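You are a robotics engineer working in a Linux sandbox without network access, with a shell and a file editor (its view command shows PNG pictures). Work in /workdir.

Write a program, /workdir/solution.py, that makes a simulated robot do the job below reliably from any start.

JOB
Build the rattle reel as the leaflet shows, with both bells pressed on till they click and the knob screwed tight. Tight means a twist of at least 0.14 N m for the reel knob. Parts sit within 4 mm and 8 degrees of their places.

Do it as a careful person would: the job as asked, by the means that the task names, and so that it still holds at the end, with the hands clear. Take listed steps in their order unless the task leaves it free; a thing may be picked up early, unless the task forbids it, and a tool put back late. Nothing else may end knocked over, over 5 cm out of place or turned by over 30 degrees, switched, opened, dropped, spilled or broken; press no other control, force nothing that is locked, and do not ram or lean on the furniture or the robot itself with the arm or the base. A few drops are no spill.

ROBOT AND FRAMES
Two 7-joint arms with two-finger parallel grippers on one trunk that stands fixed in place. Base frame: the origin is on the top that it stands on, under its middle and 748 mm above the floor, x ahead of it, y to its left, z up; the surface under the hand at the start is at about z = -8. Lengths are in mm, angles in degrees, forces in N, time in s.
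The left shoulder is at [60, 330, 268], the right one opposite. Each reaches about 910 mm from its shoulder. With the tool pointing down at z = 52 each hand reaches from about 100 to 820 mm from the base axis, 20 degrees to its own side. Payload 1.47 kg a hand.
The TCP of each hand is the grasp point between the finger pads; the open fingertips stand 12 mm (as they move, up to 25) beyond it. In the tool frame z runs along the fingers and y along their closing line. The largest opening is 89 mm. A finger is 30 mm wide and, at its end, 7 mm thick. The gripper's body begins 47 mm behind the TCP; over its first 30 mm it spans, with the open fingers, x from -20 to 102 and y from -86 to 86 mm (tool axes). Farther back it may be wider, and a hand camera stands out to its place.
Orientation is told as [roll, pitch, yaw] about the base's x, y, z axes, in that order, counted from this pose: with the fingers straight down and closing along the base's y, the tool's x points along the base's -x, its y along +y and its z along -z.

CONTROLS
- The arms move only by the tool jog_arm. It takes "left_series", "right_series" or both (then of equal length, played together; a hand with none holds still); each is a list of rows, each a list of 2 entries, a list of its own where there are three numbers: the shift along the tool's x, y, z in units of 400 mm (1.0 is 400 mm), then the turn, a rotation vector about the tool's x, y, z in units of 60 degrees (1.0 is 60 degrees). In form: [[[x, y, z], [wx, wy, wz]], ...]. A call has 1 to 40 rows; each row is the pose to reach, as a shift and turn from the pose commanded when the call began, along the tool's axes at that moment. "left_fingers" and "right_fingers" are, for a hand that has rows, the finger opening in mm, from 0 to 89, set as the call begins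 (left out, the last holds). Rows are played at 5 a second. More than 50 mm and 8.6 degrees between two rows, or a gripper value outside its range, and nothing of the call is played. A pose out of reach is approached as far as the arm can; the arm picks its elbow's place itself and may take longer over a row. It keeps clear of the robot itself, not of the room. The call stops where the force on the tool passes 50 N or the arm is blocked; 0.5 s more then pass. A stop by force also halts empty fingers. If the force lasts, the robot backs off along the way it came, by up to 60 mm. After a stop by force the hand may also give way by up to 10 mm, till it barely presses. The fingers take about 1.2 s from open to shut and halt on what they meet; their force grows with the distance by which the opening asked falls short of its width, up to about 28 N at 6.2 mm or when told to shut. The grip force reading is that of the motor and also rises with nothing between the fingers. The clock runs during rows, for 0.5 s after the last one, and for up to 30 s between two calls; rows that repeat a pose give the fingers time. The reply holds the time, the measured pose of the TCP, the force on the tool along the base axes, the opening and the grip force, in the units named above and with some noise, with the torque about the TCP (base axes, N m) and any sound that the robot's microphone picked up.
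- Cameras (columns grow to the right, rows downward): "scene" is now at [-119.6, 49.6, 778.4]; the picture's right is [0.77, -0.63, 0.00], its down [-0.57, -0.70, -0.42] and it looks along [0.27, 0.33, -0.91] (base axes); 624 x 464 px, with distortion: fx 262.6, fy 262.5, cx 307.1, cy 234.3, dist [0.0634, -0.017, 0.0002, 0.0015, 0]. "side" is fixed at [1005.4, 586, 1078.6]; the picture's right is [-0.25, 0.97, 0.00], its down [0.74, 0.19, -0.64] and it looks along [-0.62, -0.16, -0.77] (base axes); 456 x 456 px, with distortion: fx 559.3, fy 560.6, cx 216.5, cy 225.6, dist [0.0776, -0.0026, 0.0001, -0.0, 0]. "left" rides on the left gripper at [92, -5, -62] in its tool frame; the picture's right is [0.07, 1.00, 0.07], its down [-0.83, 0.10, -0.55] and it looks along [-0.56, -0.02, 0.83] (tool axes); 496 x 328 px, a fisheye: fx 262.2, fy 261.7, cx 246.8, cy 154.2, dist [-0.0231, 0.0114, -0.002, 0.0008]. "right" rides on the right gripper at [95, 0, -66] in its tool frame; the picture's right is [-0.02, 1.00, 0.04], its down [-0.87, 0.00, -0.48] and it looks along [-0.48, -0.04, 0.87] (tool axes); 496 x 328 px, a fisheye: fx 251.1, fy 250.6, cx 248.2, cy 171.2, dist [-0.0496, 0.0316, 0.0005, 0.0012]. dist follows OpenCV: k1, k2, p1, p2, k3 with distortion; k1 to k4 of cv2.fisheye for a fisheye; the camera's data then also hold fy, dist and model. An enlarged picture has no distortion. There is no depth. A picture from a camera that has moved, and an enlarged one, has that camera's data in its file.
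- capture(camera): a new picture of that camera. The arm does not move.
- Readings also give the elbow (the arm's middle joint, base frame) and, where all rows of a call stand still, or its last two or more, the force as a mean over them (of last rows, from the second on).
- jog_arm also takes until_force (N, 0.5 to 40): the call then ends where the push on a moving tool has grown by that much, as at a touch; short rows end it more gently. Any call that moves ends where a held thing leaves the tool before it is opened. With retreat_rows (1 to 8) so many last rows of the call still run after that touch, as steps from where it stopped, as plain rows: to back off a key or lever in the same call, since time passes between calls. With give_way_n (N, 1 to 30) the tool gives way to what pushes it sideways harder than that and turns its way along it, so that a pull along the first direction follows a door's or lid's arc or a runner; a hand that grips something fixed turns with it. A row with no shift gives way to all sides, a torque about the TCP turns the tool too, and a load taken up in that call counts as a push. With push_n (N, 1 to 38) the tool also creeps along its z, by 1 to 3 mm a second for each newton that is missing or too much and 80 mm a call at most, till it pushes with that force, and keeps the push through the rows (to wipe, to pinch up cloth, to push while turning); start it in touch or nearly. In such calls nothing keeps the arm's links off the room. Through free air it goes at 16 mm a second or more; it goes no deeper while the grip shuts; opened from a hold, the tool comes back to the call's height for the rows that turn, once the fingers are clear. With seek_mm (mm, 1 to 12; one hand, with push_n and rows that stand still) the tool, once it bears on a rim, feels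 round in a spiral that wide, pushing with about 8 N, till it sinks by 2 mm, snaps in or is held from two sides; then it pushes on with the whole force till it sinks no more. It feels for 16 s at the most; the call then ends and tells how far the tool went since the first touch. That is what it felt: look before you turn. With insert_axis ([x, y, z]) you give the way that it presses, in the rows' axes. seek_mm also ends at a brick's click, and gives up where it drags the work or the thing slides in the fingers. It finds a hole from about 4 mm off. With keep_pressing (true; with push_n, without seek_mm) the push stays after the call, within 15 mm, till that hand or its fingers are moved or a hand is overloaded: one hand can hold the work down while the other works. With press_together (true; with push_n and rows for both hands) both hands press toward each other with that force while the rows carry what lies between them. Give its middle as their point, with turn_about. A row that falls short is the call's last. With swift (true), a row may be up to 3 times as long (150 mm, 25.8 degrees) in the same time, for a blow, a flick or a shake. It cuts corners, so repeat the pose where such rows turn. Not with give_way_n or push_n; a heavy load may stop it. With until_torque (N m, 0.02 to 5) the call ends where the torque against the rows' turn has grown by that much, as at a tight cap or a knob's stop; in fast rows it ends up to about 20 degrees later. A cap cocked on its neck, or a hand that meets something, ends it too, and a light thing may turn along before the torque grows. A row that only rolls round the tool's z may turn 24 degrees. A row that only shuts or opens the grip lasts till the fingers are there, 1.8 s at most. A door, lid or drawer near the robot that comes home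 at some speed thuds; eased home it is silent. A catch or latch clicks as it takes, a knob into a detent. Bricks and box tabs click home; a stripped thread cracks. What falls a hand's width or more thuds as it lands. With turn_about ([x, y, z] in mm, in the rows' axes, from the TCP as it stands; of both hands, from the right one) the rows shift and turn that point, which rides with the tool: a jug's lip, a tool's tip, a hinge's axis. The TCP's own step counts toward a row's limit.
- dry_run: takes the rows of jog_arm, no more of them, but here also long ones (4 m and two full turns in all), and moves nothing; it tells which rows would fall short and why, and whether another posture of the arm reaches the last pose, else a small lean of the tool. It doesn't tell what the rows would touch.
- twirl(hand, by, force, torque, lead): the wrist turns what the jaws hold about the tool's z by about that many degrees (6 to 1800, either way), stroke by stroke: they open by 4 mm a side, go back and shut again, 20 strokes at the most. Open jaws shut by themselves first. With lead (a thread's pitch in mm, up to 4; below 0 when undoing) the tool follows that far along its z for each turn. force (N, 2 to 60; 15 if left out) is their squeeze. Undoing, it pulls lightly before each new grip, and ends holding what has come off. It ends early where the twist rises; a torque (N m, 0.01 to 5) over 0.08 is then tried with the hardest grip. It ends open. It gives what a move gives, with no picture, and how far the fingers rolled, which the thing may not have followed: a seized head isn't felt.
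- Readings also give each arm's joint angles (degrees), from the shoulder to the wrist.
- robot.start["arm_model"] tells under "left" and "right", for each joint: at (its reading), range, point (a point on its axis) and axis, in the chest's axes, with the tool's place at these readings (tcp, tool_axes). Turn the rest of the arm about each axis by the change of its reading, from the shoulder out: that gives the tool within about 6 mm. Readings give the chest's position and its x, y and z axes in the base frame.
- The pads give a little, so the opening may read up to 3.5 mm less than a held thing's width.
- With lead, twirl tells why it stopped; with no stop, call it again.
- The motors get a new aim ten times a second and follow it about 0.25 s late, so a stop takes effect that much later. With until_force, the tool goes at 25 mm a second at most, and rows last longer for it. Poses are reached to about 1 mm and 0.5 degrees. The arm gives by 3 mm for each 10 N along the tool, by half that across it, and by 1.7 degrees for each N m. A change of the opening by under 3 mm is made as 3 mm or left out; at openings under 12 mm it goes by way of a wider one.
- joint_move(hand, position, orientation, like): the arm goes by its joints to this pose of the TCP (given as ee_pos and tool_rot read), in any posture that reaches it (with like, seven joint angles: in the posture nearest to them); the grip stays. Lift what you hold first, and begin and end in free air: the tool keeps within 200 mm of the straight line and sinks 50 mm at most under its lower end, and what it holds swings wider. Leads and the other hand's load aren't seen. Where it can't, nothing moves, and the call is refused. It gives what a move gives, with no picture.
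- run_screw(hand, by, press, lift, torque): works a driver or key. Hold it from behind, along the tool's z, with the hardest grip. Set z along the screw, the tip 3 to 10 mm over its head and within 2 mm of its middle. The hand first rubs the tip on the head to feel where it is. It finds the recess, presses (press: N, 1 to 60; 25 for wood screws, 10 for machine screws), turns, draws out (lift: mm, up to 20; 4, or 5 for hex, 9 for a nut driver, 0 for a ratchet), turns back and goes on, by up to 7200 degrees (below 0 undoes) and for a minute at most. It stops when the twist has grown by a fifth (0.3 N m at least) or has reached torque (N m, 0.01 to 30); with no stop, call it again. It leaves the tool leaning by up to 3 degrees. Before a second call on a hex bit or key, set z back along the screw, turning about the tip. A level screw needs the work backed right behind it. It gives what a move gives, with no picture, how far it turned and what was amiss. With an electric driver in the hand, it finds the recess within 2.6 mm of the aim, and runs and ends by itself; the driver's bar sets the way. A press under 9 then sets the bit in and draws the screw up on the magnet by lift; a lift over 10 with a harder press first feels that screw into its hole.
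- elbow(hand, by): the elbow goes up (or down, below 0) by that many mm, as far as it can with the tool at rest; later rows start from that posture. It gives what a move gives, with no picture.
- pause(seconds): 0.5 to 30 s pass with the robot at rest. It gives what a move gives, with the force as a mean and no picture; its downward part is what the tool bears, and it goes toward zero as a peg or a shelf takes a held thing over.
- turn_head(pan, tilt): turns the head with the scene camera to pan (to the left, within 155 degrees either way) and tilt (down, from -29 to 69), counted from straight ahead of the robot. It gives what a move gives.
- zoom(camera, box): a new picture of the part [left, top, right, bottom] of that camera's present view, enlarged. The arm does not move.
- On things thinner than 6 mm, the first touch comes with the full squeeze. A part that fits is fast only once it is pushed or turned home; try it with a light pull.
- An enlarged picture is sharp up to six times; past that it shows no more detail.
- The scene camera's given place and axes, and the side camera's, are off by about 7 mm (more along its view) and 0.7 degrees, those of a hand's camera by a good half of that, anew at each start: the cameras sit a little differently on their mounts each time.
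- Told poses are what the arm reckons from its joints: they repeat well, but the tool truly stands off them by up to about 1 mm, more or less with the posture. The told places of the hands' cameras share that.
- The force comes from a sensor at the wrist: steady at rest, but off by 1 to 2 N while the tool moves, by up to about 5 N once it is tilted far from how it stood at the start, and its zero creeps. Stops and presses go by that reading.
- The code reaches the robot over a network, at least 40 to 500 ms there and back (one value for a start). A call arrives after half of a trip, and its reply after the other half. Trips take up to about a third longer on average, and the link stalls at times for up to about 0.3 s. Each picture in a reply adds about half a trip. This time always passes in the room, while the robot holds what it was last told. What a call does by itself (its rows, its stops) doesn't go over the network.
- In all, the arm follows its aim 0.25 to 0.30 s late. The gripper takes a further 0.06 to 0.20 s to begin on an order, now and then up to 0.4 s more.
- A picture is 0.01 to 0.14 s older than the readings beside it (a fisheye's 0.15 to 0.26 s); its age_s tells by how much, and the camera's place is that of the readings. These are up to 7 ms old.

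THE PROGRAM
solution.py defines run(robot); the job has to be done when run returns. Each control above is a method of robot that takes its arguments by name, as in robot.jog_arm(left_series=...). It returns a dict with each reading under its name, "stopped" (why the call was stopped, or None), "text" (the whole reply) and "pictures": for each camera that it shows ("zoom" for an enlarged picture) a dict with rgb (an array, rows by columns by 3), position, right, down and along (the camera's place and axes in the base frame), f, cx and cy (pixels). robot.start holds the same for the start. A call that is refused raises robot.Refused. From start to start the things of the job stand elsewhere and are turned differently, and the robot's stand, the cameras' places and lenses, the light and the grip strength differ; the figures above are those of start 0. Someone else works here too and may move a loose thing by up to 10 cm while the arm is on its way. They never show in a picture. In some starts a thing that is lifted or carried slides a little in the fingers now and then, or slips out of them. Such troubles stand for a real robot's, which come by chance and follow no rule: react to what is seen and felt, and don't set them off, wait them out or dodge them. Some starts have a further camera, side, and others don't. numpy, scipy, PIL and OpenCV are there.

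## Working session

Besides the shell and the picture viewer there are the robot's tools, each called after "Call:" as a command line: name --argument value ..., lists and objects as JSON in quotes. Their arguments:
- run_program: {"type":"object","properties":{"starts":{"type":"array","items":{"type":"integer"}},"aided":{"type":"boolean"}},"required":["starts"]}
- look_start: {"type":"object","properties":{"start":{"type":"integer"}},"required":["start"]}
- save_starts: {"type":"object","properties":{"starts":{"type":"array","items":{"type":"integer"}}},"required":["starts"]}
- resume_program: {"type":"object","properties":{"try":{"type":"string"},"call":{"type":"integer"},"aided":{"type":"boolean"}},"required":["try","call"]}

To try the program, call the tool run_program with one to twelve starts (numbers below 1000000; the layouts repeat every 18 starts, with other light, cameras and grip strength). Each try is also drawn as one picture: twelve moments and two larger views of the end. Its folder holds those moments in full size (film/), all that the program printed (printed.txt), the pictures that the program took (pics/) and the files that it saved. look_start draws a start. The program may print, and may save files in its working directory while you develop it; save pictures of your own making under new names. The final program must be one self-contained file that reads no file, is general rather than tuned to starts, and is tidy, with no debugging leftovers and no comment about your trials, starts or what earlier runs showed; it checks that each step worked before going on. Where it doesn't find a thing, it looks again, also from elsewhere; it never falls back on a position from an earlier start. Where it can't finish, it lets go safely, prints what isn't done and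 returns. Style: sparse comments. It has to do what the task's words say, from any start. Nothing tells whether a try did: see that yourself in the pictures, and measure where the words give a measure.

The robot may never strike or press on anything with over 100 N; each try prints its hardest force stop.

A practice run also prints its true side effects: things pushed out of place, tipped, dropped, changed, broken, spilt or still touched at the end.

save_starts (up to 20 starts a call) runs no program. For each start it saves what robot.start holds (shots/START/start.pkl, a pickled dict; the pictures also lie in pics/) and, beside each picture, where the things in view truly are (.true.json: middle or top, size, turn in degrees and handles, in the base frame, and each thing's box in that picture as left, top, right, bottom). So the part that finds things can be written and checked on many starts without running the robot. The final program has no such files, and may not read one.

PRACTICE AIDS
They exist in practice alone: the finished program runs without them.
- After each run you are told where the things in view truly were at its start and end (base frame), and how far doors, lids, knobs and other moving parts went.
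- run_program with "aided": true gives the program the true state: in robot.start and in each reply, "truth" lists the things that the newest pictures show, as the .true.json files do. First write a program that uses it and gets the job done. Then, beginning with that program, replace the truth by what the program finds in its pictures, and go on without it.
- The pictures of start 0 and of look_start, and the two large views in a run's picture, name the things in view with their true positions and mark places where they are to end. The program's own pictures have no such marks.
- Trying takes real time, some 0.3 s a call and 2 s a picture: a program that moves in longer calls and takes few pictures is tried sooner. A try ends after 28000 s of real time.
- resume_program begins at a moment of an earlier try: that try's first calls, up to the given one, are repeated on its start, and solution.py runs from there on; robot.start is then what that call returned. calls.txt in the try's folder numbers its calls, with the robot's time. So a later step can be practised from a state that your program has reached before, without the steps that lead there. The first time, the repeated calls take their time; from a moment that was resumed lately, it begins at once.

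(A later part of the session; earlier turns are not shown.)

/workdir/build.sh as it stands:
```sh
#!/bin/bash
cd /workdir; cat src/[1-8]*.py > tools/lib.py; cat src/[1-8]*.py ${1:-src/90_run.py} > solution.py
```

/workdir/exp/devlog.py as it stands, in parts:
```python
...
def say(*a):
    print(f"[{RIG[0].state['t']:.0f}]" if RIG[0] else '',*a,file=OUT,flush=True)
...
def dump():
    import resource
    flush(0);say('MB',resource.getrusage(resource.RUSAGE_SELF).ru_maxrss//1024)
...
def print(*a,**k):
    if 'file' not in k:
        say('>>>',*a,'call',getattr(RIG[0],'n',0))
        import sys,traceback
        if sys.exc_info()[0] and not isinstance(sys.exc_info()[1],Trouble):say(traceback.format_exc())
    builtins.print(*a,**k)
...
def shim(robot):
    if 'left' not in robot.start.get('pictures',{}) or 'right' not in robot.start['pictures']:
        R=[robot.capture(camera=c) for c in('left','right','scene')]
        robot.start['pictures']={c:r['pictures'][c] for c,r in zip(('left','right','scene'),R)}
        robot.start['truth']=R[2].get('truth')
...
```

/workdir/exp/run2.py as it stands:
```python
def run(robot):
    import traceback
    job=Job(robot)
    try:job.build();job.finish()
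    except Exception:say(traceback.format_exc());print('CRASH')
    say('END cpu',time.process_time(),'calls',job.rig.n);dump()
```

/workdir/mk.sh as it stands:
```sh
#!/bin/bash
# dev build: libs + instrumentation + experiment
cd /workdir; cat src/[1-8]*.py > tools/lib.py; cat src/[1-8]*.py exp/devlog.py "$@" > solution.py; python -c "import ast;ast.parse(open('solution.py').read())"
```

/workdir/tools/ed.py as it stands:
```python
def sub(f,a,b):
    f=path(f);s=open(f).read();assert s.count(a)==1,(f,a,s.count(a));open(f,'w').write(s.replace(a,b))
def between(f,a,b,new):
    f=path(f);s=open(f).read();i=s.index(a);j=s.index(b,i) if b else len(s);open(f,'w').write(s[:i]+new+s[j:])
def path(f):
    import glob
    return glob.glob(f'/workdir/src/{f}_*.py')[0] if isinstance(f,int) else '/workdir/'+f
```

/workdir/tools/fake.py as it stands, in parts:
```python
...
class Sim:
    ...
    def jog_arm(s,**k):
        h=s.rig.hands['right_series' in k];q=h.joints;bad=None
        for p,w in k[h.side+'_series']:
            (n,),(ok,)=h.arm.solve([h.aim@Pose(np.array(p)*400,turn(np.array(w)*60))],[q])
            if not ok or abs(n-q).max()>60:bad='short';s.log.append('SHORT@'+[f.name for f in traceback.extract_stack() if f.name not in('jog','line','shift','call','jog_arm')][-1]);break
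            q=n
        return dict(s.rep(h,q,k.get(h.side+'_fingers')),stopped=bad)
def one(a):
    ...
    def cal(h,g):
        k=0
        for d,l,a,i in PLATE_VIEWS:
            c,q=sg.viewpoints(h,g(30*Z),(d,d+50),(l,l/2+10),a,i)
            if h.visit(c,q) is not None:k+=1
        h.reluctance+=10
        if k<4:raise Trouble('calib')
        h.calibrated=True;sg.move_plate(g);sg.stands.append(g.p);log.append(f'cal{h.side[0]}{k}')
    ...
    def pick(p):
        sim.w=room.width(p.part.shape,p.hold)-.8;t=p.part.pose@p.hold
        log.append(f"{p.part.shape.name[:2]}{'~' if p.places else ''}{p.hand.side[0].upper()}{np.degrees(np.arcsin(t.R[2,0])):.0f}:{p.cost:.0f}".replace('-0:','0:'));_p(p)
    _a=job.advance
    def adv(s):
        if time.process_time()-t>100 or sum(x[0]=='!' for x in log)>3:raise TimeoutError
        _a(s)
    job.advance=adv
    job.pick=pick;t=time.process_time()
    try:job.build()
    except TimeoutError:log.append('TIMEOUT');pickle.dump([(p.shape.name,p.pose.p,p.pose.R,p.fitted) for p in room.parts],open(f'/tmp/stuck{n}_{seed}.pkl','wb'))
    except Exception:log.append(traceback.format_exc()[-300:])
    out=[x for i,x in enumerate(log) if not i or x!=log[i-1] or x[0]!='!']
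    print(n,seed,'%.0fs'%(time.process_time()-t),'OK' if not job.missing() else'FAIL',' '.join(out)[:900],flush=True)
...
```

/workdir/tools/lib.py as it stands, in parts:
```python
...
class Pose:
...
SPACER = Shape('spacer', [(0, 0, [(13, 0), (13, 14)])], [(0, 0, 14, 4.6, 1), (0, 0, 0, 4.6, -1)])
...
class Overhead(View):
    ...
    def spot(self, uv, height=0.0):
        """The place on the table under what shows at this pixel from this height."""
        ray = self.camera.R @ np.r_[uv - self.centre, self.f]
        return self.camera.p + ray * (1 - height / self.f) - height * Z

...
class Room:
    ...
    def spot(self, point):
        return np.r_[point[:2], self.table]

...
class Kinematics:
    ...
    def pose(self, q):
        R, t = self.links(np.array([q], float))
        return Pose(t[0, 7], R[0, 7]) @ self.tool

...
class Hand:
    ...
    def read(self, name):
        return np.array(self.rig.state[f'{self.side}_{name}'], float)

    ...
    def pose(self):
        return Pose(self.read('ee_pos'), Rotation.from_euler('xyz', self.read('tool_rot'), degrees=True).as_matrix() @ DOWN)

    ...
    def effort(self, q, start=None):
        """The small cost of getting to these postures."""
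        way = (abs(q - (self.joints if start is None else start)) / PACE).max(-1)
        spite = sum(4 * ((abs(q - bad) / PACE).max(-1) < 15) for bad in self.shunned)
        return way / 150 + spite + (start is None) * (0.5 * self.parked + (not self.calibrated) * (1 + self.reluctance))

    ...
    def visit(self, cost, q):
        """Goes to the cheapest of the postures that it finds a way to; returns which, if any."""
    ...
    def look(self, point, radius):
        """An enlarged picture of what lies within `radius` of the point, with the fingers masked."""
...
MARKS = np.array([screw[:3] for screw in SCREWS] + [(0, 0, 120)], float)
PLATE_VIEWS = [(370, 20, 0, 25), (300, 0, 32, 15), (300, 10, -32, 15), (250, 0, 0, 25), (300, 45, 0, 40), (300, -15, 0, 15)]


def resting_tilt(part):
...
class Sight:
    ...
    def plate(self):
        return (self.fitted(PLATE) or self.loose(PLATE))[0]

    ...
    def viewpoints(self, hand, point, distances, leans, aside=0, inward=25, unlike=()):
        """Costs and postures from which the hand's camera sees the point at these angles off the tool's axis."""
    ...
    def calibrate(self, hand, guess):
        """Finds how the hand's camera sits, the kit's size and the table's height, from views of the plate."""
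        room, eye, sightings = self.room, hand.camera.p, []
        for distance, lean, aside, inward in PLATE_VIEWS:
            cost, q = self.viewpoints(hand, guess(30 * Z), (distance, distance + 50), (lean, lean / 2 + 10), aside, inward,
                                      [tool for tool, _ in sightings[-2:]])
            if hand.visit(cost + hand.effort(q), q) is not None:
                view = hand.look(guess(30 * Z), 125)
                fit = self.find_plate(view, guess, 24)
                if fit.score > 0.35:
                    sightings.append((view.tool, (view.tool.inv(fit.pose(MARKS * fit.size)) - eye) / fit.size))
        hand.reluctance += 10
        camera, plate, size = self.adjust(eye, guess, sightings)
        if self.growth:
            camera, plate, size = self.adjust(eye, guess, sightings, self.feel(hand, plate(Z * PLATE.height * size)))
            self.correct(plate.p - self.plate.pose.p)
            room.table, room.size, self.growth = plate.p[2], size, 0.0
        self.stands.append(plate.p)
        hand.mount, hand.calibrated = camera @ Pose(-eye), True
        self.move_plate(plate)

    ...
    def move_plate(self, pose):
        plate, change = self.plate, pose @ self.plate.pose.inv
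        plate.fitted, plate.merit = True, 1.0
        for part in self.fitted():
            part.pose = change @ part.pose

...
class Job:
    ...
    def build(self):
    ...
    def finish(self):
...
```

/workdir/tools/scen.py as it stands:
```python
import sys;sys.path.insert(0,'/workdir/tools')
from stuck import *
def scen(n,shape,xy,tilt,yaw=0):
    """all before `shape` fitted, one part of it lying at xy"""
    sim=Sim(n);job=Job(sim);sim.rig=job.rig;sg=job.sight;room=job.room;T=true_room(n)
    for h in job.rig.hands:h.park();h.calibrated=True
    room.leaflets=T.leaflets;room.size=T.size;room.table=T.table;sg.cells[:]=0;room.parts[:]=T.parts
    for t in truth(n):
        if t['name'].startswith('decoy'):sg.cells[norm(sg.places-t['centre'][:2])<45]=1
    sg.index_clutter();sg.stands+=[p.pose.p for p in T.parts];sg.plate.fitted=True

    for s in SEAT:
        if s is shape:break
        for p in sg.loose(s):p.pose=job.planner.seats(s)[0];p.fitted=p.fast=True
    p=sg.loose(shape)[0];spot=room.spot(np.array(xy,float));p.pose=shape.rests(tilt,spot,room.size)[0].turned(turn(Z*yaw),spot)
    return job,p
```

```bash
cd /workdir && python - <<'E'
import sys;sys.path.insert(0,'tools')
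from ed import *
sub(70,"""(300, 45, 0, 40), (300, -15, 0, 15)]
""","""(300, 45, 0, 40), (300, -15, 0, 15)]
SPARE_VIEWS = [(340, 40, 30, 25), (340, 40, -30, 25), (300, -45, 0, 10), (430, 35, 0, 40), (480, 55, 0, 25)]
""")
sub(70,"""        room, eye, sightings = self.room, hand.camera.p, []
        for distance, lean, aside, inward in PLATE_VIEWS:
            cost, q = self.viewpoints(hand, guess(30 * Z), (distance, distance + 50), (lean, lean / 2 + 10), aside, inward,
                                      [tool for tool, _ in sightings[-2:]])
            if hand.visit(cost + hand.effort(q), q) is not None:
                view = hand.look(guess(30 * Z), 125)
""","""        room, eye, tools, sightings = self.room, hand.camera.p, [], []
        for distance, lean, *angles in itertools.chain(PLATE_VIEWS, (spare for spare in SPARE_VIEWS if len(tools) < 6)):
            cost, q = self.viewpoints(hand, guess(30 * Z), (distance, distance + 50), (lean, lean / 2 + 10), *angles, tools[-2:])
            if hand.visit(cost + hand.effort(q), q) is not None:
                view = hand.look(guess(30 * Z), 125)
                tools.append(view.tool)
""")
s=open('tools/fake.py').read()
s=s.replace("for d,l,a,i in PLATE_VIEWS:","for d,l,a,i in itertools.chain(PLATE_VIEWS,(v for v in SPARE_VIEWS if k<6)):")
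open('tools/fake.py','w').write(s)
E
./build.sh; cat > /tmp/tc.py <<'E'
import sys;sys.path.insert(0,'/workdir/tools')
from scen import *
def one(a):
    n,xy=a
    job,p=scen(n,SPACER,(300,0),0);sg=job.sight
    if xy:sg.move_plate(Pose(job.room.spot(np.array(xy,float)),sg.plate.pose.R))
    out=[]
    for h in job.rig.hands:
        s=''
        for d,l,*an in PLATE_VIEWS+SPARE_VIEWS:
            c,q=sg.viewpoints(h,sg.plate.pose(30*Z),(d,d+50),(l,l/2+10),*an)
            s+=' -' if h.visit(c,q) is None else' %.0f'%c.min()
        out.append(s)
    print(n,sg.plate.pose.p.round(),out,flush=True)
from multiprocessing import Pool
with Pool(2) as P:P.map(one,[(0,None),(0,(267,470)),(0,(260,520)),(9,None),(11,None),(17,None),(4,None),(13,None)],1)
E
python /tmp/tc.py; sed -n 6,22p runs/028_start126/out.txt | cut -c1-200
```

```text
0 [267. 470.  -8.] [' 0 0 0 0 0 0 0 0 0 0 0', ' - 0 0 - 0 - 0 0 0 - 0']
0 [259. 419.  -7.] [' 0 0 0 0 0 0 0 0 0 0 0', ' 0 0 0 - 0 0 0 0 0 0 0']
0 [260. 520.  -8.] [' 0 0 0 0 0 0 0 0 0 0 0', ' - 1 2 - 1 - 0 0 0 - 0']
9 [280. 254.  -8.] [' 0 0 0 0 0 0 0 0 0 0 0', ' 0 0 0 0 0 0 0 0 0 0 0']
11 [231. 280.  -9.] [' 0 0 0 0 0 0 0 0 0 0 0', ' 0 0 0 0 0 0 0 0 0 0 0']
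4 [246. -28.  -2.] [' 0 0 0 0 0 0 0 0 0 0 0', ' 0 0 0 0 0 0 0 0 0 0 0']
13 [292.  -4.  -0.] [' 0 0 0 0 0 0 0 0 0 0 0', ' 0 0 0 0 0 0 0 0 0 0 0']
17 [413.   5.  -2.] [' - - - - - - - - - - -', ' 0 0 0 0 0 0 0 0 0 0 0']
[90] scan v 13 cove[ 90. 563.]t0 0.66; pegg[363. 660.]t0 0.74; knob[403. 268.]t0 0.77; rung[384. 175.]t0 0.67; rung[452. 272.]t0 0.66; spac[377. 451.]t0 0.72; bell[423. 110.]t75 0.82; bell[191. 515.]t
[90] PICK spacer fit left cost 4.8 lean 38 [ 36.  10. -39. 134. -24.  67. 146.] call 36
[101] inspect v 16 spacer [378.  450.5  -7.9] yaw 0.0 tilt 0.0 moved [ 0.7 -0.4] sp0.81  ERR[ 0.   0.5 -0.1] y0 t0
[114] load v 17 spac shift [-0.4  0.6  0.4] turn [0.  0.2 0. ] 0.80 24.8 prior  ERR[0.2 0.2 0.3] y0 t0 now  ERR[0.2 0.2 0.3] y0 t0
[120] load v 18 spac shift [-0.4  1.1  0.3] turn [ 0. -0.  0.] 0.80 24.8 prior  ERR[-0.6 -0.2  0.3] y0 t0 now  ERR[-0.6 -0.2  0.3] y0 t0
[120] lose v 19 ['', 'co0.66 pe0.76 sp0.72 kn0.77 ru0.67 be0.62', 'sp0.81', 'sp0.80', 'sp0.80', 'wa0.12']  ERR[ -9.2 -50.7  -0.6] y-1 t0
[120] >>> Setback: the plate is not where it was call 50
[125] load v 20 spac shift [-0.4  0.4  0.7] turn [0.  0.1 0.1] 0.82 24.8 prior  ERR[-0.6  0.2  0. ] y0 t0 now  ERR[-0.6  0.2  0. ] y0 t0
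[134]   #56 jog_arm {'until_force': 4} stopped in row 11 (left hand): touch [381.8, 446.1, 21.4] F [-0.3, 0.4, 0.8] T [-0.08, -0.06, 0.03]
[140] PICK spacer fit left cost 4.6 lean 38 [ 37.   4. -37. 141. -35.  62. 143.] call 60
[146] POSTURE [ 37.   4. -37. 141. -35.  62. 143.] [ 27.   3. -27. 140. -36.  63. 143.]
[147] inspect v 22 spacer [378.2 450.4  -7.9] yaw 0.1 tilt 0.0 moved [ 0.2 -0.1] sp0.81  ERR[ 0.2  0.4 -0.1] y0 t0
[157] load v 23 spac shift [-0.6  0.6  0.6] turn [0.  0.2 0. ] 0.79 25.2 prior  ERR[ 0.6 -0.4  0.5] y0 t0 now  ERR[ 0.6 -0.4  0.5] y0 t0
[162] load v 24 spac shift [-0.8  0.8  0.7] turn [0.  0.2 0.2] 0.80 25.2 prior  ERR[-0.5  0.3  0.3] y0 t0 now  ERR[-0.5  0.3  0.3] y0 t0
[162] reel v 25 [265.6 469.5  -8.1] yaw 1.9 tilt 0.3 wa0.75  ERR[-0.1  0.4 -0.8] y-0 t0
[186]   #82 jog_arm {'until_force': 6} stopped in row 13 (left hand): touch [269.8, 464.9, 40.2] F [0.0, 0.3, 0.7] T [-0.07, 0.01, 0.05]
[186] slide True [1.14 0.28 0.05] F [0.  0.3 0.7] call 82 [-10.  -4.   2. 162. -47.  50. 153.]
```

```bash
cd /workdir && timeout 570 python tools/fake.py 'range(18)' '[0]' 2>&1 | cut -c1-260
```

```text
0 0 21s OK call6 spL38:4 peL38:3 be~L-30:15 beL0:4 +beL calr6 be~R-42:16 beL0:8 +beL ruL0:3 ruL0:3 ruL0:5 SHORT@lower ruL0:8 coL0:5 knL0:2 +knL
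1 0 32s OK calr6 spR38:4 peR38:3 call6 be~L-30:16 beL0:4 +beL be~L-25:19 be~L50:11 beL0:4 +beL ruL0:2 ruL0:2 ruL0:3 ruL0:3 coR0:3 knR0:1 +knR
2 0 26s OK call6 spL38:4 peL38:3 be~L-30:12 beL0:4 +beL be~L-30:13 beL0:4 +beL ruL0:2 ruL0:2 ruL0:2 ruL0:3 calr6 coR0:2 knR0:2 +knR
3 0 39s OK call6 spL38:4 peL38:5 calr6 be~R56:16 beR0:3 +beR be~R0:17 be~R-42:12 beR0:4 +beR ruR0:2 ruR0:2 ruR0:2 ru~L-25:11 ruL0:2 coL0:2 knL0:3 +knL
4 0 35s OK calr6 sp~R-25:10 spR38:4 peR38:3 be~R-30:14 beR0:4 +beR be~R-25:18 be~R-42:11 beR0:4 +beR ruR0:2 ruR0:2 ruR0:3 call6 ruL0:2 coL0:2 knR0:5 +knR
6 0 38s OK calr6 spR38:5 peR38:4 be~R-42:12 beR0:4 +beR be~R28:16 be~R-42:11 beR0:4 +beR ruR0:3 ruR0:3 ruR0:3 ruR0:4 coR0:3 call6 knL0:2 +knL
5 0 54s OK call6 spL38:3 peL38:4 be~L0:13 be~L-30:9 beL0:3 +beL be~L0:15 be~L-36:10 beL0:4 +beL ruL0:2 ruL0:2 ruL0:3 ruL0:3 calr6 coR0:4 knR0:4 +knR
7 0 26s OK calr6 spR38:3 peR38:4 be~R-42:12 beR0:4 +beR be~R-42:13 beR0:4 +beR ruR0:3 ruR0:3 ruR0:3 call6 ruL0:3 coL0:3 knL0:1 +knL
8 0 41s OK calr6 spR38:5 peR38:3 call6 be~L-42:11 beL0:4 +beL be~L0:17 be~L-42:12 beL0:4 +beL ruL0:2 ruL0:2 ruL0:3 ruL0:3 coL0:2 knL0:4 +knL
9 0 24s OK call6 spL38:5 peL38:4 be~L-42:11 beL0:4 +beL be~L-30:16 beL0:5 +beL ruL0:2 ruL0:3 ruL0:3 ruL0:5 SHORT@lower coL0:7 knL0:2 +knL
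10 0 25s OK call6 spL38:3 peL38:4 be~L-42:15 beL0:4 +beL be~L-30:15 beL0:4 +beL ruL0:3 ruL0:3 ruL0:3 ruL0:5 calr6 coR0:2 knR0:2 +knR
11 0 31s OK call6 spL38:5 peL38:4 be~L-42:16 beL0:6 +beL be~L-36:22 calr6 beR0:6 +beR ruR0:2 ruR0:3 ru~L-25:14 ruR0:5 ru~R-25:12 ruR0:4 coL0:5 kn~L-25:9 knR0:3 +knR
12 0 29s OK calr6 spR38:5 peR38:4 be~R-42:11 beR0:4 +beR call6 be~L-42:12 beL0:4 +beL ruL0:3 ruL0:3 ruR0:4 ruL0:6 coL0:2 knL0:2 +knL
13 0 21s OK calr6 spR38:4 peR38:4 be~R-36:17 beR0:4 +beR be~R-30:17 beR0:4 +beR ruR0:3 ruR0:3 ruR0:5 call6 ruL0:4 coL0:2 knL0:3 +knL
14 0 33s OK calr6 call6 spL38:5 peL38:4 be~L-30:17 beL0:4 +beL be~L0:18 be~L-42:12 beL0:4 +beL ruL0:2 ruL0:3 ruL0:3 ruR0:4 coR0:2 knR0:1 +knR
15 0 54s OK calr6 spR38:4 peR38:3 be~R0:16 be~R-42:10 beR0:4 +beR be~R-25:16 be~R-30:10 beR0:4 +beR ruR0:2 ruR0:2 ruR0:3 ruR0:3 coR0:2 knR0:1 +knR
16 0 36s OK calr6 spR38:4 peR38:4 be~R-42:12 beR0:4 +beR be~R-25:15 be~R-42:11 beR0:4 +beR ruR0:3 ruR0:3 ruR0:3 ruR0:5 coR0:2 knR0:1 +knR
17 0 92s OK calr6 spR38:3 peR38:4 !Setback: calib be~R0:16 be~R-30:9 beR0:4 +beR be~R-25:14 be~R-30:9 beR0:4 +beR ruR0:2 ruR0:3 ruR0:4 ru~R28:10 ruR0:2 co~R-25:7 coR0:2 knR0:1 +knR
```

```bash
cd /workdir && sed -e "s/bad='short';/bad='short';print('SHORT',q.round(),n.round(),ok,h.arm.low,h.arm.high);/" tools/fake.py > /tmp/fake2.py && python /tmp/fake2.py '[0,9]' '[0]' | cut -c1-330; timeout 480 python tools/fake.py 'range(0,18,1)' '[1]' 2>&1 | awk '{printf "%s %s %s %s ", $1,$2,$3,$4; for(i=5;i<=NF;i++) if($i ~ /^(!|SHORT|TIME)/) printf "%s %s %s %s %s %s %s ", $i,$(i+1),$(i+2),$(i+3),$(i+4),$(i+5),$(i+6); print ""}' | cut -c1-200
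```

```text
SHORT [-14. -49.  -0. 177.  -0.  52. -57.] [-12. -48.  -3. 177.  -3.  51. -55.] False [-175. -116. -175.   -3. -175.  -95. -175.] [175. 118. 175. 181. 175. 178. 175.]
0 0 20s OK call6 spL38:4 peL38:3 be~L-30:15 beL0:4 +beL calr6 be~R-42:16 beL0:8 +beL ruL0:3 ruL0:3 ruL0:5 SHORT@lower ruL0:8 coL0:5 knL0:2 +knL
SHORT [ 21. -57.  -0. 177.  -0.  60. -32.] [ 30. -56. -12. 177. -11.  59. -24.] False [-175. -116. -175.   -3. -175.  -95. -175.] [175. 118. 175. 181. 175. 178. 175.]
9 0 23s OK call6 spL38:5 peL38:4 be~L-42:11 beL0:4 +beL be~L-30:16 beL0:5 +beL ruL0:2 ruL0:3 ruL0:3 ruL0:5 SHORT@lower coL0:7 knL0:2 +knL
1 1 20s OK 
0 1 28s OK 
3 1 38s OK 
2 1 63s OK 
4 1 27s OK 
6 1 29s OK 
5 1 44s FAIL !Setback: no hand gets at the rung 
~~~~~~~~~~~~~^^^^^^^^^^^^^^^^^^^^^^^^^^^^^^^^^^^    
File "/workdir/tools/lib.py", line 764, 
reply = getattr(self.robot, name)(**arguments) 
~~~~~~~^^^^^^^^^^^^^^^^^^    
AttributeError: 'Sim' object has 
    
7 1 25s OK 
8 1 21s OK 
9 1 38s OK SHORT@lower SHORT@slide coL0:3 knL0:2 +knL   SHORT@slide coL0:3 knL0:2 +knL    
10 1 50s OK 
12 1 24s OK 
11 1 39s OK 
13 1 23s OK 
14 1 34s OK 
15 1 19s OK 
16 1 19s OK 
17 1 34s OK !Setback: calib ru~R28:8 ruR0:2 coR0:3 knR0:1 +knR 
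```

```bash
cd /workdir && sed -e "s/^    job.pick=pick;/    sg.seek=lambda p:(print(p.shape.name,p.pose.p.round(),room.middle(p).round(),p.pose.tilt,heading(p.pose.axis),[round(float(d.min())) for d in room.distances(room.middle(p)[None],[p])]),1\/0)\n    job.pick=pick;/" tools/fake.py > /tmp/fake2.py && python /tmp/fake2.py '[5]' '[1]' | head -2 | cut -c1-330
```

```text
rung [420.  45.   7.] [391.  54.   7.] 89.99999999999999 162.3534845071293 [327, 328, 85, 50, 227, 24, 254, 83, 96, 59, -3, 60, 79]
5 1 44s FAIL call6 spL38:3 peL38:4 be~L-30:10 beL0:4 +beL calr6 be~R-30:10 beR0:4 +beR ruL0:4 ruL0:5 ru~L-29:8 ruL0:2 !Setback: no hand gets at the rung oat(d.min())) for d in room.distances(room.middle(p)[None],[p])]),1/0)
```

```bash
cd /workdir && sed -n 54,61p runs/028_start126/calls.txt; cat > exp/res2.py <<'E'
def run(robot):
    import traceback
    shim(robot)
    job=Job(robot)
    try:job.build();job.finish()
    except Exception:say(traceback.format_exc());print('CRASH')
    say('END cpu',time.process_time(),'calls',job.rig.n);dump()
E
./mk.sh exp/res2.py
```

```text
54 126.8 s jog_arm
55 131.4 s jog_arm
56 134.5 s jog_arm
57 136.1 s jog_arm
58 138.2 s jog_arm
59 140.4 s joint_move
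60 140.9 s zoom
61 145.7 s joint_move
```

Call:
resume_program --try "028_start126" --call 58 --aided true

```text
start 126: the program ran to its end; ended at 1338 s after 560 calls; force stops 0; side effects: none; picture: runs/032_start126/film.png
truly, at the start (base frame, mm): reel wall plate middle [259.0, 419.0, 54.0], turned -178.0 degrees; axle spacer middle [378.0, 450.0, -1.0], turned 127.0 degrees; pegged disc middle [363.0, 659.0, 7.0], turned -179.0 degrees; reel rung middle [453.0, 270.0, 22.0], turned 128.0 degrees; reel rung middle [248.0, 205.0, 22.0], turned -108.0 degrees; reel rung middle [151.0, 99.0, 22.0], turned 101.0 degrees; reel rung middle [385.0, 173.0, 22.0], turned 15.0 degrees; cover disc middle [89.0, 562.0, 5.0], turned -13.0 degrees; sleigh bell middle [424.0, 106.0, 2.0], turned 6.0 degrees; sleigh bell middle [38.0, 103.0, 2.0], turned 34.0 degrees; reel knob middle [404.0, 266.0, 2.0], turned 28.0 degrees; decoy back middle [410.0, -79.0, 16.0], turned -95.0 degrees; decoy wing middle [329.0, -107.0, 4.0], turned -91.0 degrees; decoy wing middle [225.0, -50.0, 4.0], turned -136.0 degrees; label feeder middle [107.0, 1007.0, 27.0], turned -86.0 degrees; reel leaflet middle [585.0, 377.0, 128.0], turned -85.0 degrees
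truly, at the end (base frame, mm): reel wall plate middle [269.0, 472.0, 54.0], turned -176.0 degrees; axle spacer middle [270.0, 473.0, 17.0], turned 129.0 degrees; pegged disc middle [270.0, 473.0, 38.0], turned -176.0 degrees; reel rung middle [309.0, 475.0, 62.0], turned -139.0 degrees; reel rung middle [272.0, 435.0, 62.0], turned -135.0 degrees; reel rung middle [267.0, 512.0, 62.0], turned 166.0 degrees; reel rung middle [231.0, 471.0, 62.0], turned -175.0 degrees; cover disc middle [270.0, 473.0, 94.0], turned -86.0 degrees; sleigh bell middle [248.0, 449.0, 46.0], turned 91.0 degrees; sleigh bell middle [291.0, 497.0, 46.0], turned 96.0 degrees; reel knob middle [269.0, 472.0, 118.0], turned -127.0 degrees
The reel is built: both bells clicked and the knob is tight.
```

```bash
cd /workdir && grep "calib\|PICK\|inspect" runs/032_start126/out.txt | cut -c1-210 | head -24; ./mk.sh exp/run2.py
```

```text
[236] calib left [ 0.38 -0.14  2.43] [ 0.35 -0.05 -0.21] size 0.9713 table -8.34 [265.4 469.1  -8.3] yaw 1.7 tilt 0.0 scene err [ 0.04 -1.11 -3.34]  ERR[-0.5  0.1 -1. ] y-0 t0
[239] inspect v 16 spacer [377.7 449.6  -8.3] yaw 0.0 tilt 0.0 moved [16.8 10.3] sp0.86  ERR[-0.3 -0.4 -0.5] y0 t0
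[239] PICK spacer fit left cost 5.0 lean 38 [ 37.   4. -37. 141. -35.  62. 143.] call 39
[245] inspect v 17 spacer [378.1 450.3  -8.3] yaw 0.0 tilt 0.0 moved [0.4 0.6] sp0.82  ERR[ 0.1  0.3 -0.5] y0 t0
[297] PICK pegged disc fit left cost 3.4 lean 38 [ -61.   15.   -4.  123.   42.   63. -135.] call 69
[312] inspect v 25 pegged disc [362.9 658.7  -8.3] yaw 0.7 tilt 0.0 moved [ 0.5 -0.7] pe0.68  ERR[-0.1 -0.3 -0.8] y-0 t0
[372] inspect v 30 bell [27.2 96.6  3.2] yaw -145.8 tilt 94.0 moved [ 4.2 10.7] be0.79  ERR[-0.2  0.8  0.3] y-180 t94
[376] inspect v 31 bell [410.1 104.6   3.2] yaw -173.7 tilt 94.0 moved [ 4.2 -1.6] be0.77  ERR[-1.1  0.1  0.3] y-180 t94
[447] calib right [-0.38  4.4   3.12] [-0.16 -0.    0.08] size 0.9713 table -8.34 [264.9 469.3  -7.6] yaw 1.9 tilt 0.0 scene err [ 0.04 -1.11 -3.34]  ERR[-1.1  0.3 -0.3] y-0 t0
[447] PICK bell lay right cost 13.4 lean -42 [ 80.  28.  -3. 105.  29.  82.  29.] call 125
[460] inspect v 41 bell [26.5 94.7  3.2] yaw -146.2 tilt 94.0 moved [-0.6 -1.9] be0.74  ERR[-0.8 -1.1  0.3] y180 t94
[495] PICK bell fit left cost 5.3 lean 0 [ 50. -17.   0. 158.   0.  39.   5.] call 143
[510] inspect v 44 bell [261.7  86.6  -8.3] yaw 0.0 tilt 0.0 moved [-1.3  0.7] be0.71  ERR[-1.3  0.6 -0.4] y0 t0
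[594] PICK bell lay left cost 15.8 lean 0 [  32.    4.   -0.  136.    0.   39. -142.] call 195
[610] inspect v 51 bell [410.2 105.    3.2] yaw -173.8 tilt 94.0 moved [0.1 0.3] be0.79  ERR[-1.   0.4  0.3] y-180 t94
[648] PICK bell lay left cost 13.1 lean -42 [ 37.  13.  -4. 127.  23.  78.  20.] call 216
[661] inspect v 57 bell [250.2  86.9   3.2] yaw 178.5 tilt 94.0 moved [0.  0.6] be0.77  ERR[ 0.1 -0.5  0.3] y111 t94
[699] PICK bell fit left cost 5.4 lean 0 [ 50. -17.   0. 158.   0.  39.   5.] call 236
[706] inspect v 60 bell [262.3  85.6  -8.3] yaw -180.0 tilt 0.0 moved [-0.7 -0.3] be0.69  ERR[-0.7  0.6 -0.4] y0 t0
[802] PICK rung fit left cost 2.4 lean 0 [   9.   -4.    0.  142.    0.   43. -126.] call 292
[809] inspect v 68 rung [452.2 271.   -8.3] yaw 0.0 tilt 0.0 moved [1.5 1.2] ru0.81  ERR[-0.8  1.  -0.9] y0 t0
[854] PICK rung fit left cost 3.7 lean 0 [ 39. -43.  33. 167.  28.  54. 122.] call 317
[862] inspect v 73 rung [151.3  99.5  -8.3] yaw 0.0 tilt 0.0 moved [-0.3 -0.2] ru0.84  ERR[ 0.3  0.5 -0.9] y0 t0
[914] PICK rung fit left cost 6.1 lean 0 [ 61. -50. -32. 171. -28.  58.  40.] call 347
```

Call:
run_program --starts '[144,147,148,153,155,157,159,160]' --aided true

```text
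start 144: the program ran to its end; ended at 893 s after 511 calls; force stops 0; side effects: none; picture: runs/033_start144/film.png
truly, at the start (base frame, mm): reel wall plate middle [259.0, 419.0, 54.0], turned -178.0 degrees; axle spacer middle [378.0, 450.0, -1.0], turned 127.0 degrees; pegged disc middle [363.0, 659.0, 7.0], turned -179.0 degrees; reel rung middle [453.0, 270.0, 22.0], turned 128.0 degrees; reel rung middle [248.0, 205.0, 22.0], turned -108.0 degrees; reel rung middle [151.0, 99.0, 22.0], turned 101.0 degrees; reel rung middle [385.0, 173.0, 22.0], turned 15.0 degrees; cover disc middle [89.0, 562.0, 5.0], turned -13.0 degrees; sleigh bell middle [424.0, 106.0, 2.0], turned 6.0 degrees; sleigh bell middle [38.0, 103.0, 2.0], turned 34.0 degrees; reel knob middle [404.0, 266.0, 2.0], turned 28.0 degrees; decoy back middle [410.0, -79.0, 16.0], turned -95.0 degrees; decoy wing middle [329.0, -107.0, 4.0], turned -91.0 degrees; decoy wing middle [225.0, -50.0, 4.0], turned -136.0 degrees; label feeder middle [107.0, 1007.0, 27.0], turned -86.0 degrees; decoy tail middle [438.0, -281.0, 5.0], turned -136.0 degrees
truly, at the end (base frame, mm): reel wall plate middle [259.0, 419.0, 54.0], turned -172.0 degrees; axle spacer middle [259.0, 419.0, 17.0], turned 104.0 degrees; pegged disc middle [259.0, 419.0, 38.0], turned -173.0 degrees; reel rung middle [298.0, 423.0, 62.0], turned 149.0 degrees; reel rung middle [220.0, 414.0, 62.0], turned -11.0 degrees; reel rung middle [264.0, 380.0, 62.0], turned -28.0 degrees; reel rung middle [255.0, 457.0, 62.0], turned 7.0 degrees; cover disc middle [259.0, 418.0, 94.0], turned -173.0 degrees; sleigh bell middle [239.0, 393.0, 46.0], turned -174.0 degrees; sleigh bell middle [279.0, 444.0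, 46.0], turned 62.0 degrees; reel knob middle [259.0, 419.0, 118.0], turned -21.0 degrees
The reel is built: both bells clicked and the knob is tight.

start 147: the program ran to its end; ended at 956 s after 530 calls; force stops 0; side effects: none; picture: runs/033_start147/film.png
truly, at the start (base frame, mm): reel wall plate middle [267.0, 55.0, 54.0], turned -24.0 degrees; axle spacer middle [88.0, -51.0, 0.0], turned -63.0 degrees; pegged disc middle [282.0, 227.0, 8.0], turned -73.0 degrees; reel rung middle [107.0, -230.0, 23.0], turned 66.0 degrees; reel rung middle [440.0, -214.0, 23.0], turned 9.0 degrees; reel rung middle [350.0, -91.0, 23.0], turned -138.0 degrees; reel rung middle [224.0, -95.0, 23.0], turned -53.0 degrees; cover disc middle [440.0, 393.0, 6.0], turned -68.0 degrees; sleigh bell middle [457.0, 85.0, 3.0], turned -16.0 degrees; sleigh bell middle [156.0, 285.0, 3.0], turned -38.0 degrees; reel knob middle [62.0, -150.0, 3.0], turned -23.0 degrees; decoy back middle [377.0, -348.0, 14.0], turned -109.0 degrees; reel leaflet middle [594.0, 63.0, 121.0], turned -91.0 degrees; decoy wing middle [258.0, -358.0, 6.0], turned -126.0 degrees; decoy wing middle [197.0, -329.0, 6.0], turned -122.0 degrees
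truly, at the end (base frame, mm): reel wall plate middle [270.0, 55.0, 54.0], turned -24.0 degrees; axle spacer middle [271.0, 55.0, 17.0], turned -1.0 degrees; pegged disc middle [271.0, 55.0, 39.0], turned -26.0 degrees; reel rung middle [254.0, 20.0, 63.0], turned -22.0 degrees; reel rung middle [306.0, 38.0, 63.0], turned 57.0 degrees; reel rung middle [288.0, 90.0, 63.0], turned -75.0 degrees; reel rung middle [236.0, 72.0, 63.0], turned 11.0 degrees; cover disc middle [271.0, 54.0, 95.0], turned 154.0 degrees; sleigh bell middle [241.0, 45.0, 47.0], turned 117.0 degrees; sleigh bell middle [301.0, 65.0, 47.0], turned -57.0 degrees; reel knob middle [270.0, 55.0, 118.0], turned -104.0 degrees
Setback: the pegged disc lies otherwise than it seemed
The reel is built: both bells clicked and the knob is tight.

start 148: the program ran to its end; ended at 976 s after 351 calls; force stops 1, the hardest at 50 N; side effects: none; picture: runs/033_start148/film.png
truly, at the start (base frame, mm): reel wall plate middle [246.0, -28.0, 61.0], turned -89.0 degrees; axle spacer middle [4.0, 83.0, 6.0], turned -22.0 degrees; pegged disc middle [152.0, 196.0, 14.0], turned -89.0 degrees; reel rung middle [337.0, -77.0, 29.0], turned 70.0 degrees; reel rung middle [331.0, -122.0, 29.0], turned -54.0 degrees; reel rung middle [346.0, -204.0, 29.0], turned 151.0 degrees; reel rung middle [231.0, -218.0, 29.0], turned 143.0 degrees; cover disc middle [333.0, 330.0, 12.0], turned 67.0 degrees; sleigh bell middle [194.0, -308.0, 9.0], turned -89.0 degrees; sleigh bell middle [141.0, -197.0, 9.0], turned 109.0 degrees; reel knob middle [71.0, -72.0, 9.0], turned 163.0 degrees; reel leaflet middle [528.0, -23.0, 137.0], turned -86.0 degrees; decoy back middle [371.0, -522.0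, 21.0], turned -84.0 degrees; decoy wing middle [277.0, -443.0, 11.0], turned -80.0 degrees; decoy leaflet middle [570.0, -701.0, 137.0], turned -86.0 degrees; decoy wing middle [178.0, -426.0, 11.0], turned -90.0 degrees
truly, at the end (base frame, mm): reel wall plate middle [250.0, -30.0, 61.0], turned -83.0 degrees; axle spacer middle [250.0, -29.0, 24.0], turned -49.0 degrees; pegged disc middle [250.0, -30.0, 45.0], turned -80.0 degrees; reel rung middle [337.0, -77.0, 29.0], turned 70.0 degrees; reel rung middle [331.0, -122.0, 29.0], turned -54.0 degrees; reel rung middle [346.0, -204.0, 29.0], turned 151.0 degrees; reel rung middle [231.0, -218.0, 29.0], turned 143.0 degrees; cover disc middle [333.0, 330.0, 12.0], turned 67.0 degrees; sleigh bell middle [194.0, -308.0, 9.0], turned -89.0 degrees; sleigh bell middle [277.0, -48.0, 54.0], turned 58.0 degrees; reel knob middle [71.0, -72.0, 9.0], turned 163.0 degrees
Setback: the spacer is not in the fingers
Setback: the hand stopped short of the bell
Setback: the hand stopped short of the bell
Setback: no free way for the arm
Setback: the hand stopped short of the bell
Setback: the hand stopped short of the bell
Setback: the hand stopped short of the bell
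Setback: the hand stopped short of the bell
Setback: the hand stopped short of the bell
Setback: no free way for the arm
Setback: no free way for the arm
Setback: the hand stopped short of the bell
Setback: no free way for the arm
Setback: the hand stopped short of the bell
Setback: no free way for the arm
Setback: the hand stopped short of the bell
Setback: the hand stopped short of the bell
Setback: the hand stopped short of the bell
Setback: the hand stopped short of the bell
Setback: no free way for the arm
Setback: no free way for the arm
Setback: the hand stopped short of the bell
Setback: no free way for the arm
Setback: the hand stopped short of the bell
Setback: no free way for the arm
Not done: bell, rung, cover disc, knob

start 153: the program ran to its end; ended at 921 s after 536 calls; force stops 0; side effects: none; picture: runs/033_start153/film.png
truly, at the start (base frame, mm): reel wall plate middle [280.0, 254.0, 54.0], turned 172.0 degrees; axle spacer middle [282.0, 114.0, -1.0], turned 154.0 degrees; pegged disc middle [348.0, 595.0, 7.0], turned 109.0 degrees; reel rung middle [198.0, -4.0, 22.0], turned 41.0 degrees; reel rung middle [412.0, 207.0, 22.0], turned 59.0 degrees; reel rung middle [255.0, 58.0, 22.0], turned 159.0 degrees; reel rung middle [351.0, 339.0, 22.0], turned 37.0 degrees; cover disc middle [248.0, 425.0, 5.0], turned -61.0 degrees; sleigh bell middle [191.0, 93.0, 3.0], turned 174.0 degrees; sleigh bell middle [286.0, 27.0, 3.0], turned -15.0 degrees; reel knob middle [457.0, 260.0, 3.0], turned -85.0 degrees; reel leaflet middle [605.0, 212.0, 133.0], turned -97.0 degrees; decoy wing middle [298.0, -191.0, 4.0], turned -90.0 degrees; decoy back middle [358.0, -257.0, 16.0], turned -95.0 degrees
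truly, at the end (base frame, mm): reel wall plate middle [282.0, 254.0, 54.0], turned 174.0 degrees; axle spacer middle [283.0, 255.0, 17.0], turned -162.0 degrees; pegged disc middle [283.0, 254.0, 39.0], turned -6.0 degrees; reel rung middle [279.0, 215.0, 63.0], turned 48.0 degrees; reel rung middle [287.0, 293.0, 63.0], turned -150.0 degrees; reel rung middle [322.0, 250.0, 63.0], turned 170.0 degrees; reel rung middle [244.0, 258.0, 63.0], turned -89.0 degrees; cover disc middle [283.0, 255.0, 95.0], turned -96.0 degrees; sleigh bell middle [258.0, 234.0, 47.0], turned 3.0 degrees; sleigh bell middle [308.0, 275.0, 47.0], turned 13.0 degrees; reel knob middle [282.0, 254.0, 119.0], turned -13.0 degrees
Setback: the pegged disc is not in the fingers
Setback: the pegged disc is not in the fingers
The reel is built: both bells clicked and the knob is tight.

start 155: the program ran to its end; ended at 1321 s after 662 calls; force stops 0; side effects: none; picture: runs/033_start155/film.png
truly, at the start (base frame, mm): reel wall plate middle [231.0, 280.0, 52.0], turned -90.0 degrees; axle spacer middle [273.0, 425.0, -2.0], turned 84.0 degrees; pegged disc middle [456.0, 629.0, 6.0], turned 11.0 degrees; reel rung middle [151.0, 414.0, 21.0], turned 167.0 degrees; reel rung middle [393.0, 216.0, 21.0], turned -171.0 degrees; reel rung middle [87.0, 137.0, 21.0], turned 75.0 degrees; reel rung middle [71.0, 223.0, 21.0], turned -50.0 degrees; cover disc middle [118.0, 658.0, 4.0], turned -171.0 degrees; sleigh bell middle [366.0, 295.0, 2.0], turned -127.0 degrees; sleigh bell middle [334.0, 456.0, 2.0], turned -92.0 degrees; reel knob middle [184.0, 451.0, 2.0], turned 87.0 degrees; decoy back middle [413.0, -58.0, 16.0], turned -107.0 degrees; decoy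 wing middle [318.0, -7.0, 4.0], turned -103.0 degrees; reel leaflet middle [573.0, 281.0, 117.0], turned -82.0 degrees; decoy wing middle [217.0, -46.0, 4.0], turned -95.0 degrees
truly, at the end (base frame, mm): reel wall plate middle [233.0, 281.0, 52.0], turned -90.0 degrees; axle spacer middle [233.0, 280.0, 16.0], turned 22.0 degrees; pegged disc middle [233.0, 280.0, 37.0], turned -90.0 degrees; reel rung middle [195.0, 280.0, 61.0], turned 62.0 degrees; reel rung middle [272.0, 280.0, 61.0], turned -111.0 degrees; reel rung middle [233.0, 242.0, 61.0], turned 163.0 degrees; reel rung middle [234.0, 319.0, 61.0], turned -110.0 degrees; cover disc middle [233.0, 281.0, 93.0], turned -180.0 degrees; sleigh bell middle [211.0, 303.0, 45.0], turned -1.0 degrees; sleigh bell middle [256.0, 258.0, 45.0], turned -17.0 degrees; reel knob middle [233.0, 281.0, 116.0], turned -90.0 degrees
Setback: the bell is not in the fingers
Setback: the cover disc is not in the fingers
The reel is built: both bells clicked and the knob is tight.

start 157: the program ran to its end; ended at 895 s after 504 calls; force stops 0; side effects: none; picture: runs/033_start157/film.png
truly, at the start (base frame, mm): reel wall plate middle [292.0, -4.0, 60.0], turned -90.0 degrees; axle spacer middle [149.0, -7.0, 6.0], turned 44.0 degrees; pegged disc middle [87.0, 188.0, 14.0], turned -174.0 degrees; reel rung middle [304.0, -270.0, 29.0], turned -86.0 degrees; reel rung middle [70.0, -101.0, 29.0], turned 163.0 degrees; reel rung middle [260.0, -165.0, 29.0], turned -53.0 degrees; reel rung middle [134.0, -212.0, 29.0], turned 109.0 degrees; cover disc middle [395.0, 220.0, 12.0], turned 44.0 degrees; sleigh bell middle [200.0, -110.0, 10.0], turned -60.0 degrees; sleigh bell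 middle [328.0, -111.0, 10.0], turned -171.0 degrees; reel knob middle [388.0, -67.0, 9.0], turned 16.0 degrees; reel leaflet middle [561.0, -93.0, 138.0], turned -77.0 degrees; decoy wing middle [365.0, -454.0, 12.0], turned -81.0 degrees; decoy wing middle [253.0, -436.0, 12.0], turned -63.0 degrees; decoy back middle [475.0, -513.0, 24.0], turned -64.0 degrees
truly, at the end (base frame, mm): reel wall plate middle [292.0, -8.0, 60.0], turned -88.0 degrees; axle spacer middle [292.0, -9.0, 24.0], turned 31.0 degrees; pegged disc middle [293.0, -9.0, 44.0], turned -87.0 degrees; reel rung middle [295.0, -47.0, 68.0], turned 128.0 degrees; reel rung middle [290.0, 29.0, 68.0], turned -177.0 degrees; reel rung middle [331.0, -6.0, 68.0], turned -107.0 degrees; reel rung middle [255.0, -11.0, 68.0], turned 21.0 degrees; cover disc middle [292.0, -9.0, 100.0], turned 4.0 degrees; sleigh bell middle [316.0, -30.0, 52.0], turned -55.0 degrees; sleigh bell middle [269.0, 12.0, 52.0], turned -38.0 degrees; reel knob middle [292.0, -8.0, 123.0], turned 155.0 degrees
The reel is built: both bells clicked and the knob is tight.

start 159: the program ran to its end; ended at 1044 s after 546 calls; force stops 0; side effects: none; picture: runs/033_start159/film.png
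truly, at the start (base frame, mm): reel wall plate middle [248.0, -8.0, 53.0], turned -89.0 degrees; axle spacer middle [343.0, 40.0, 0.0], turned 132.0 degrees; pegged disc middle [95.0, 200.0, 7.0], turned -28.0 degrees; reel rung middle [443.0, -183.0, 22.0], turned 56.0 degrees; reel rung middle [430.0, -108.0, 22.0], turned -36.0 degrees; reel rung middle [122.0, -62.0, 22.0], turned -19.0 degrees; reel rung middle [382.0, -10.0, 22.0], turned 118.0 degrees; cover disc middle [386.0, 248.0, 5.0], turned -21.0 degrees; sleigh bell middle [292.0, 101.0, 3.0], turned -36.0 degrees; sleigh bell middle [167.0, -179.0, 3.0], turned 64.0 degrees; reel knob middle [393.0, 75.0, 3.0], turned 164.0 degrees; reel leaflet middle [588.0, -80.0, 127.0], turned -91.0 degrees
truly, at the end (base frame, mm): reel wall plate middle [248.0, -6.0, 53.0], turned -85.0 degrees; axle spacer middle [247.0, -6.0, 17.0], turned 156.0 degrees; pegged disc middle [248.0, -5.0, 38.0], turned -88.0 degrees; reel rung middle [249.0, -43.0, 62.0], turned 42.0 degrees; reel rung middle [286.0, -4.0, 62.0], turned 56.0 degrees; reel rung middle [210.0, -6.0, 62.0], turned 43.0 degrees; reel rung middle [247.0, 33.0, 62.0], turned 91.0 degrees; cover disc middle [248.0, -5.0, 93.0], turned 93.0 degrees; sleigh bell middle [225.0, 16.0, 46.0], turned 17.0 degrees; sleigh bell middle [271.0, -27.0, 46.0], turned -103.0 degrees; reel knob middle [248.0, -6.0, 116.0], turned 12.0 degrees
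Setback: the bell lies otherwise than it seemed
The reel is built: both bells clicked and the knob is tight.

start 160: the program ran to its end; ended at 1014 s after 564 calls; force stops 0; side effects: none; picture: runs/033_start160/film.png
truly, at the start (base frame, mm): reel wall plate middle [174.0, -71.0, 54.0], turned -56.0 degrees; axle spacer middle [441.0, -86.0, 2.0], turned -23.0 degrees; pegged disc middle [437.0, 235.0, 9.0], turned -36.0 degrees; reel rung middle [345.0, 1.0, 24.0], turned 165.0 degrees; reel rung middle [397.0, -184.0, 24.0], turned -114.0 degrees; reel rung middle [316.0, -182.0, 24.0], turned -150.0 degrees; reel rung middle [281.0, -262.0, 24.0], turned 44.0 degrees; cover disc middle [240.0, 210.0, 8.0], turned 23.0 degrees; sleigh bell middle [335.0, -286.0, 5.0], turned -162.0 degrees; sleigh bell middle [447.0, 14.0, 5.0], turned -92.0 degrees; reel knob middle [393.0, -120.0, 5.0], turned 123.0 degrees; reel leaflet middle [611.0, -71.0, 122.0], turned -87.0 degrees; decoy wing middle [367.0, -425.0, 8.0], turned -81.0 degrees; decoy wing middle [253.0, -438.0, 8.0], turned -131.0 degrees
truly, at the end (base frame, mm): reel wall plate middle [215.0, -86.0, 54.0], turned -46.0 degrees; axle spacer middle [216.0, -85.0, 19.0], turned 22.0 degrees; pegged disc middle [216.0, -85.0, 39.0], turned 136.0 degrees; reel rung middle [189.0, -59.0, 62.0], turned -148.0 degrees; reel rung middle [190.0, -112.0, 62.0], turned -37.0 degrees; reel rung middle [242.0, -58.0, 62.0], turned -119.0 degrees; reel rung middle [243.0, -110.0, 62.0], turned 61.0 degrees; cover disc middle [216.0, -86.0, 93.0], turned 46.0 degrees; sleigh bell middle [246.0, -85.0, 47.0], turned 162.0 degrees; sleigh bell middle [185.0, -86.0, 47.0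], turned 22.0 degrees; reel knob middle [215.0, -86.0, 115.0], turned 146.0 degrees
Setback: the pegged disc cannot be brought there
Setback: the pegged disc cannot be brought there
Setback: the plate is not where it was
The reel is built: both bells clicked and the knob is tight.
```

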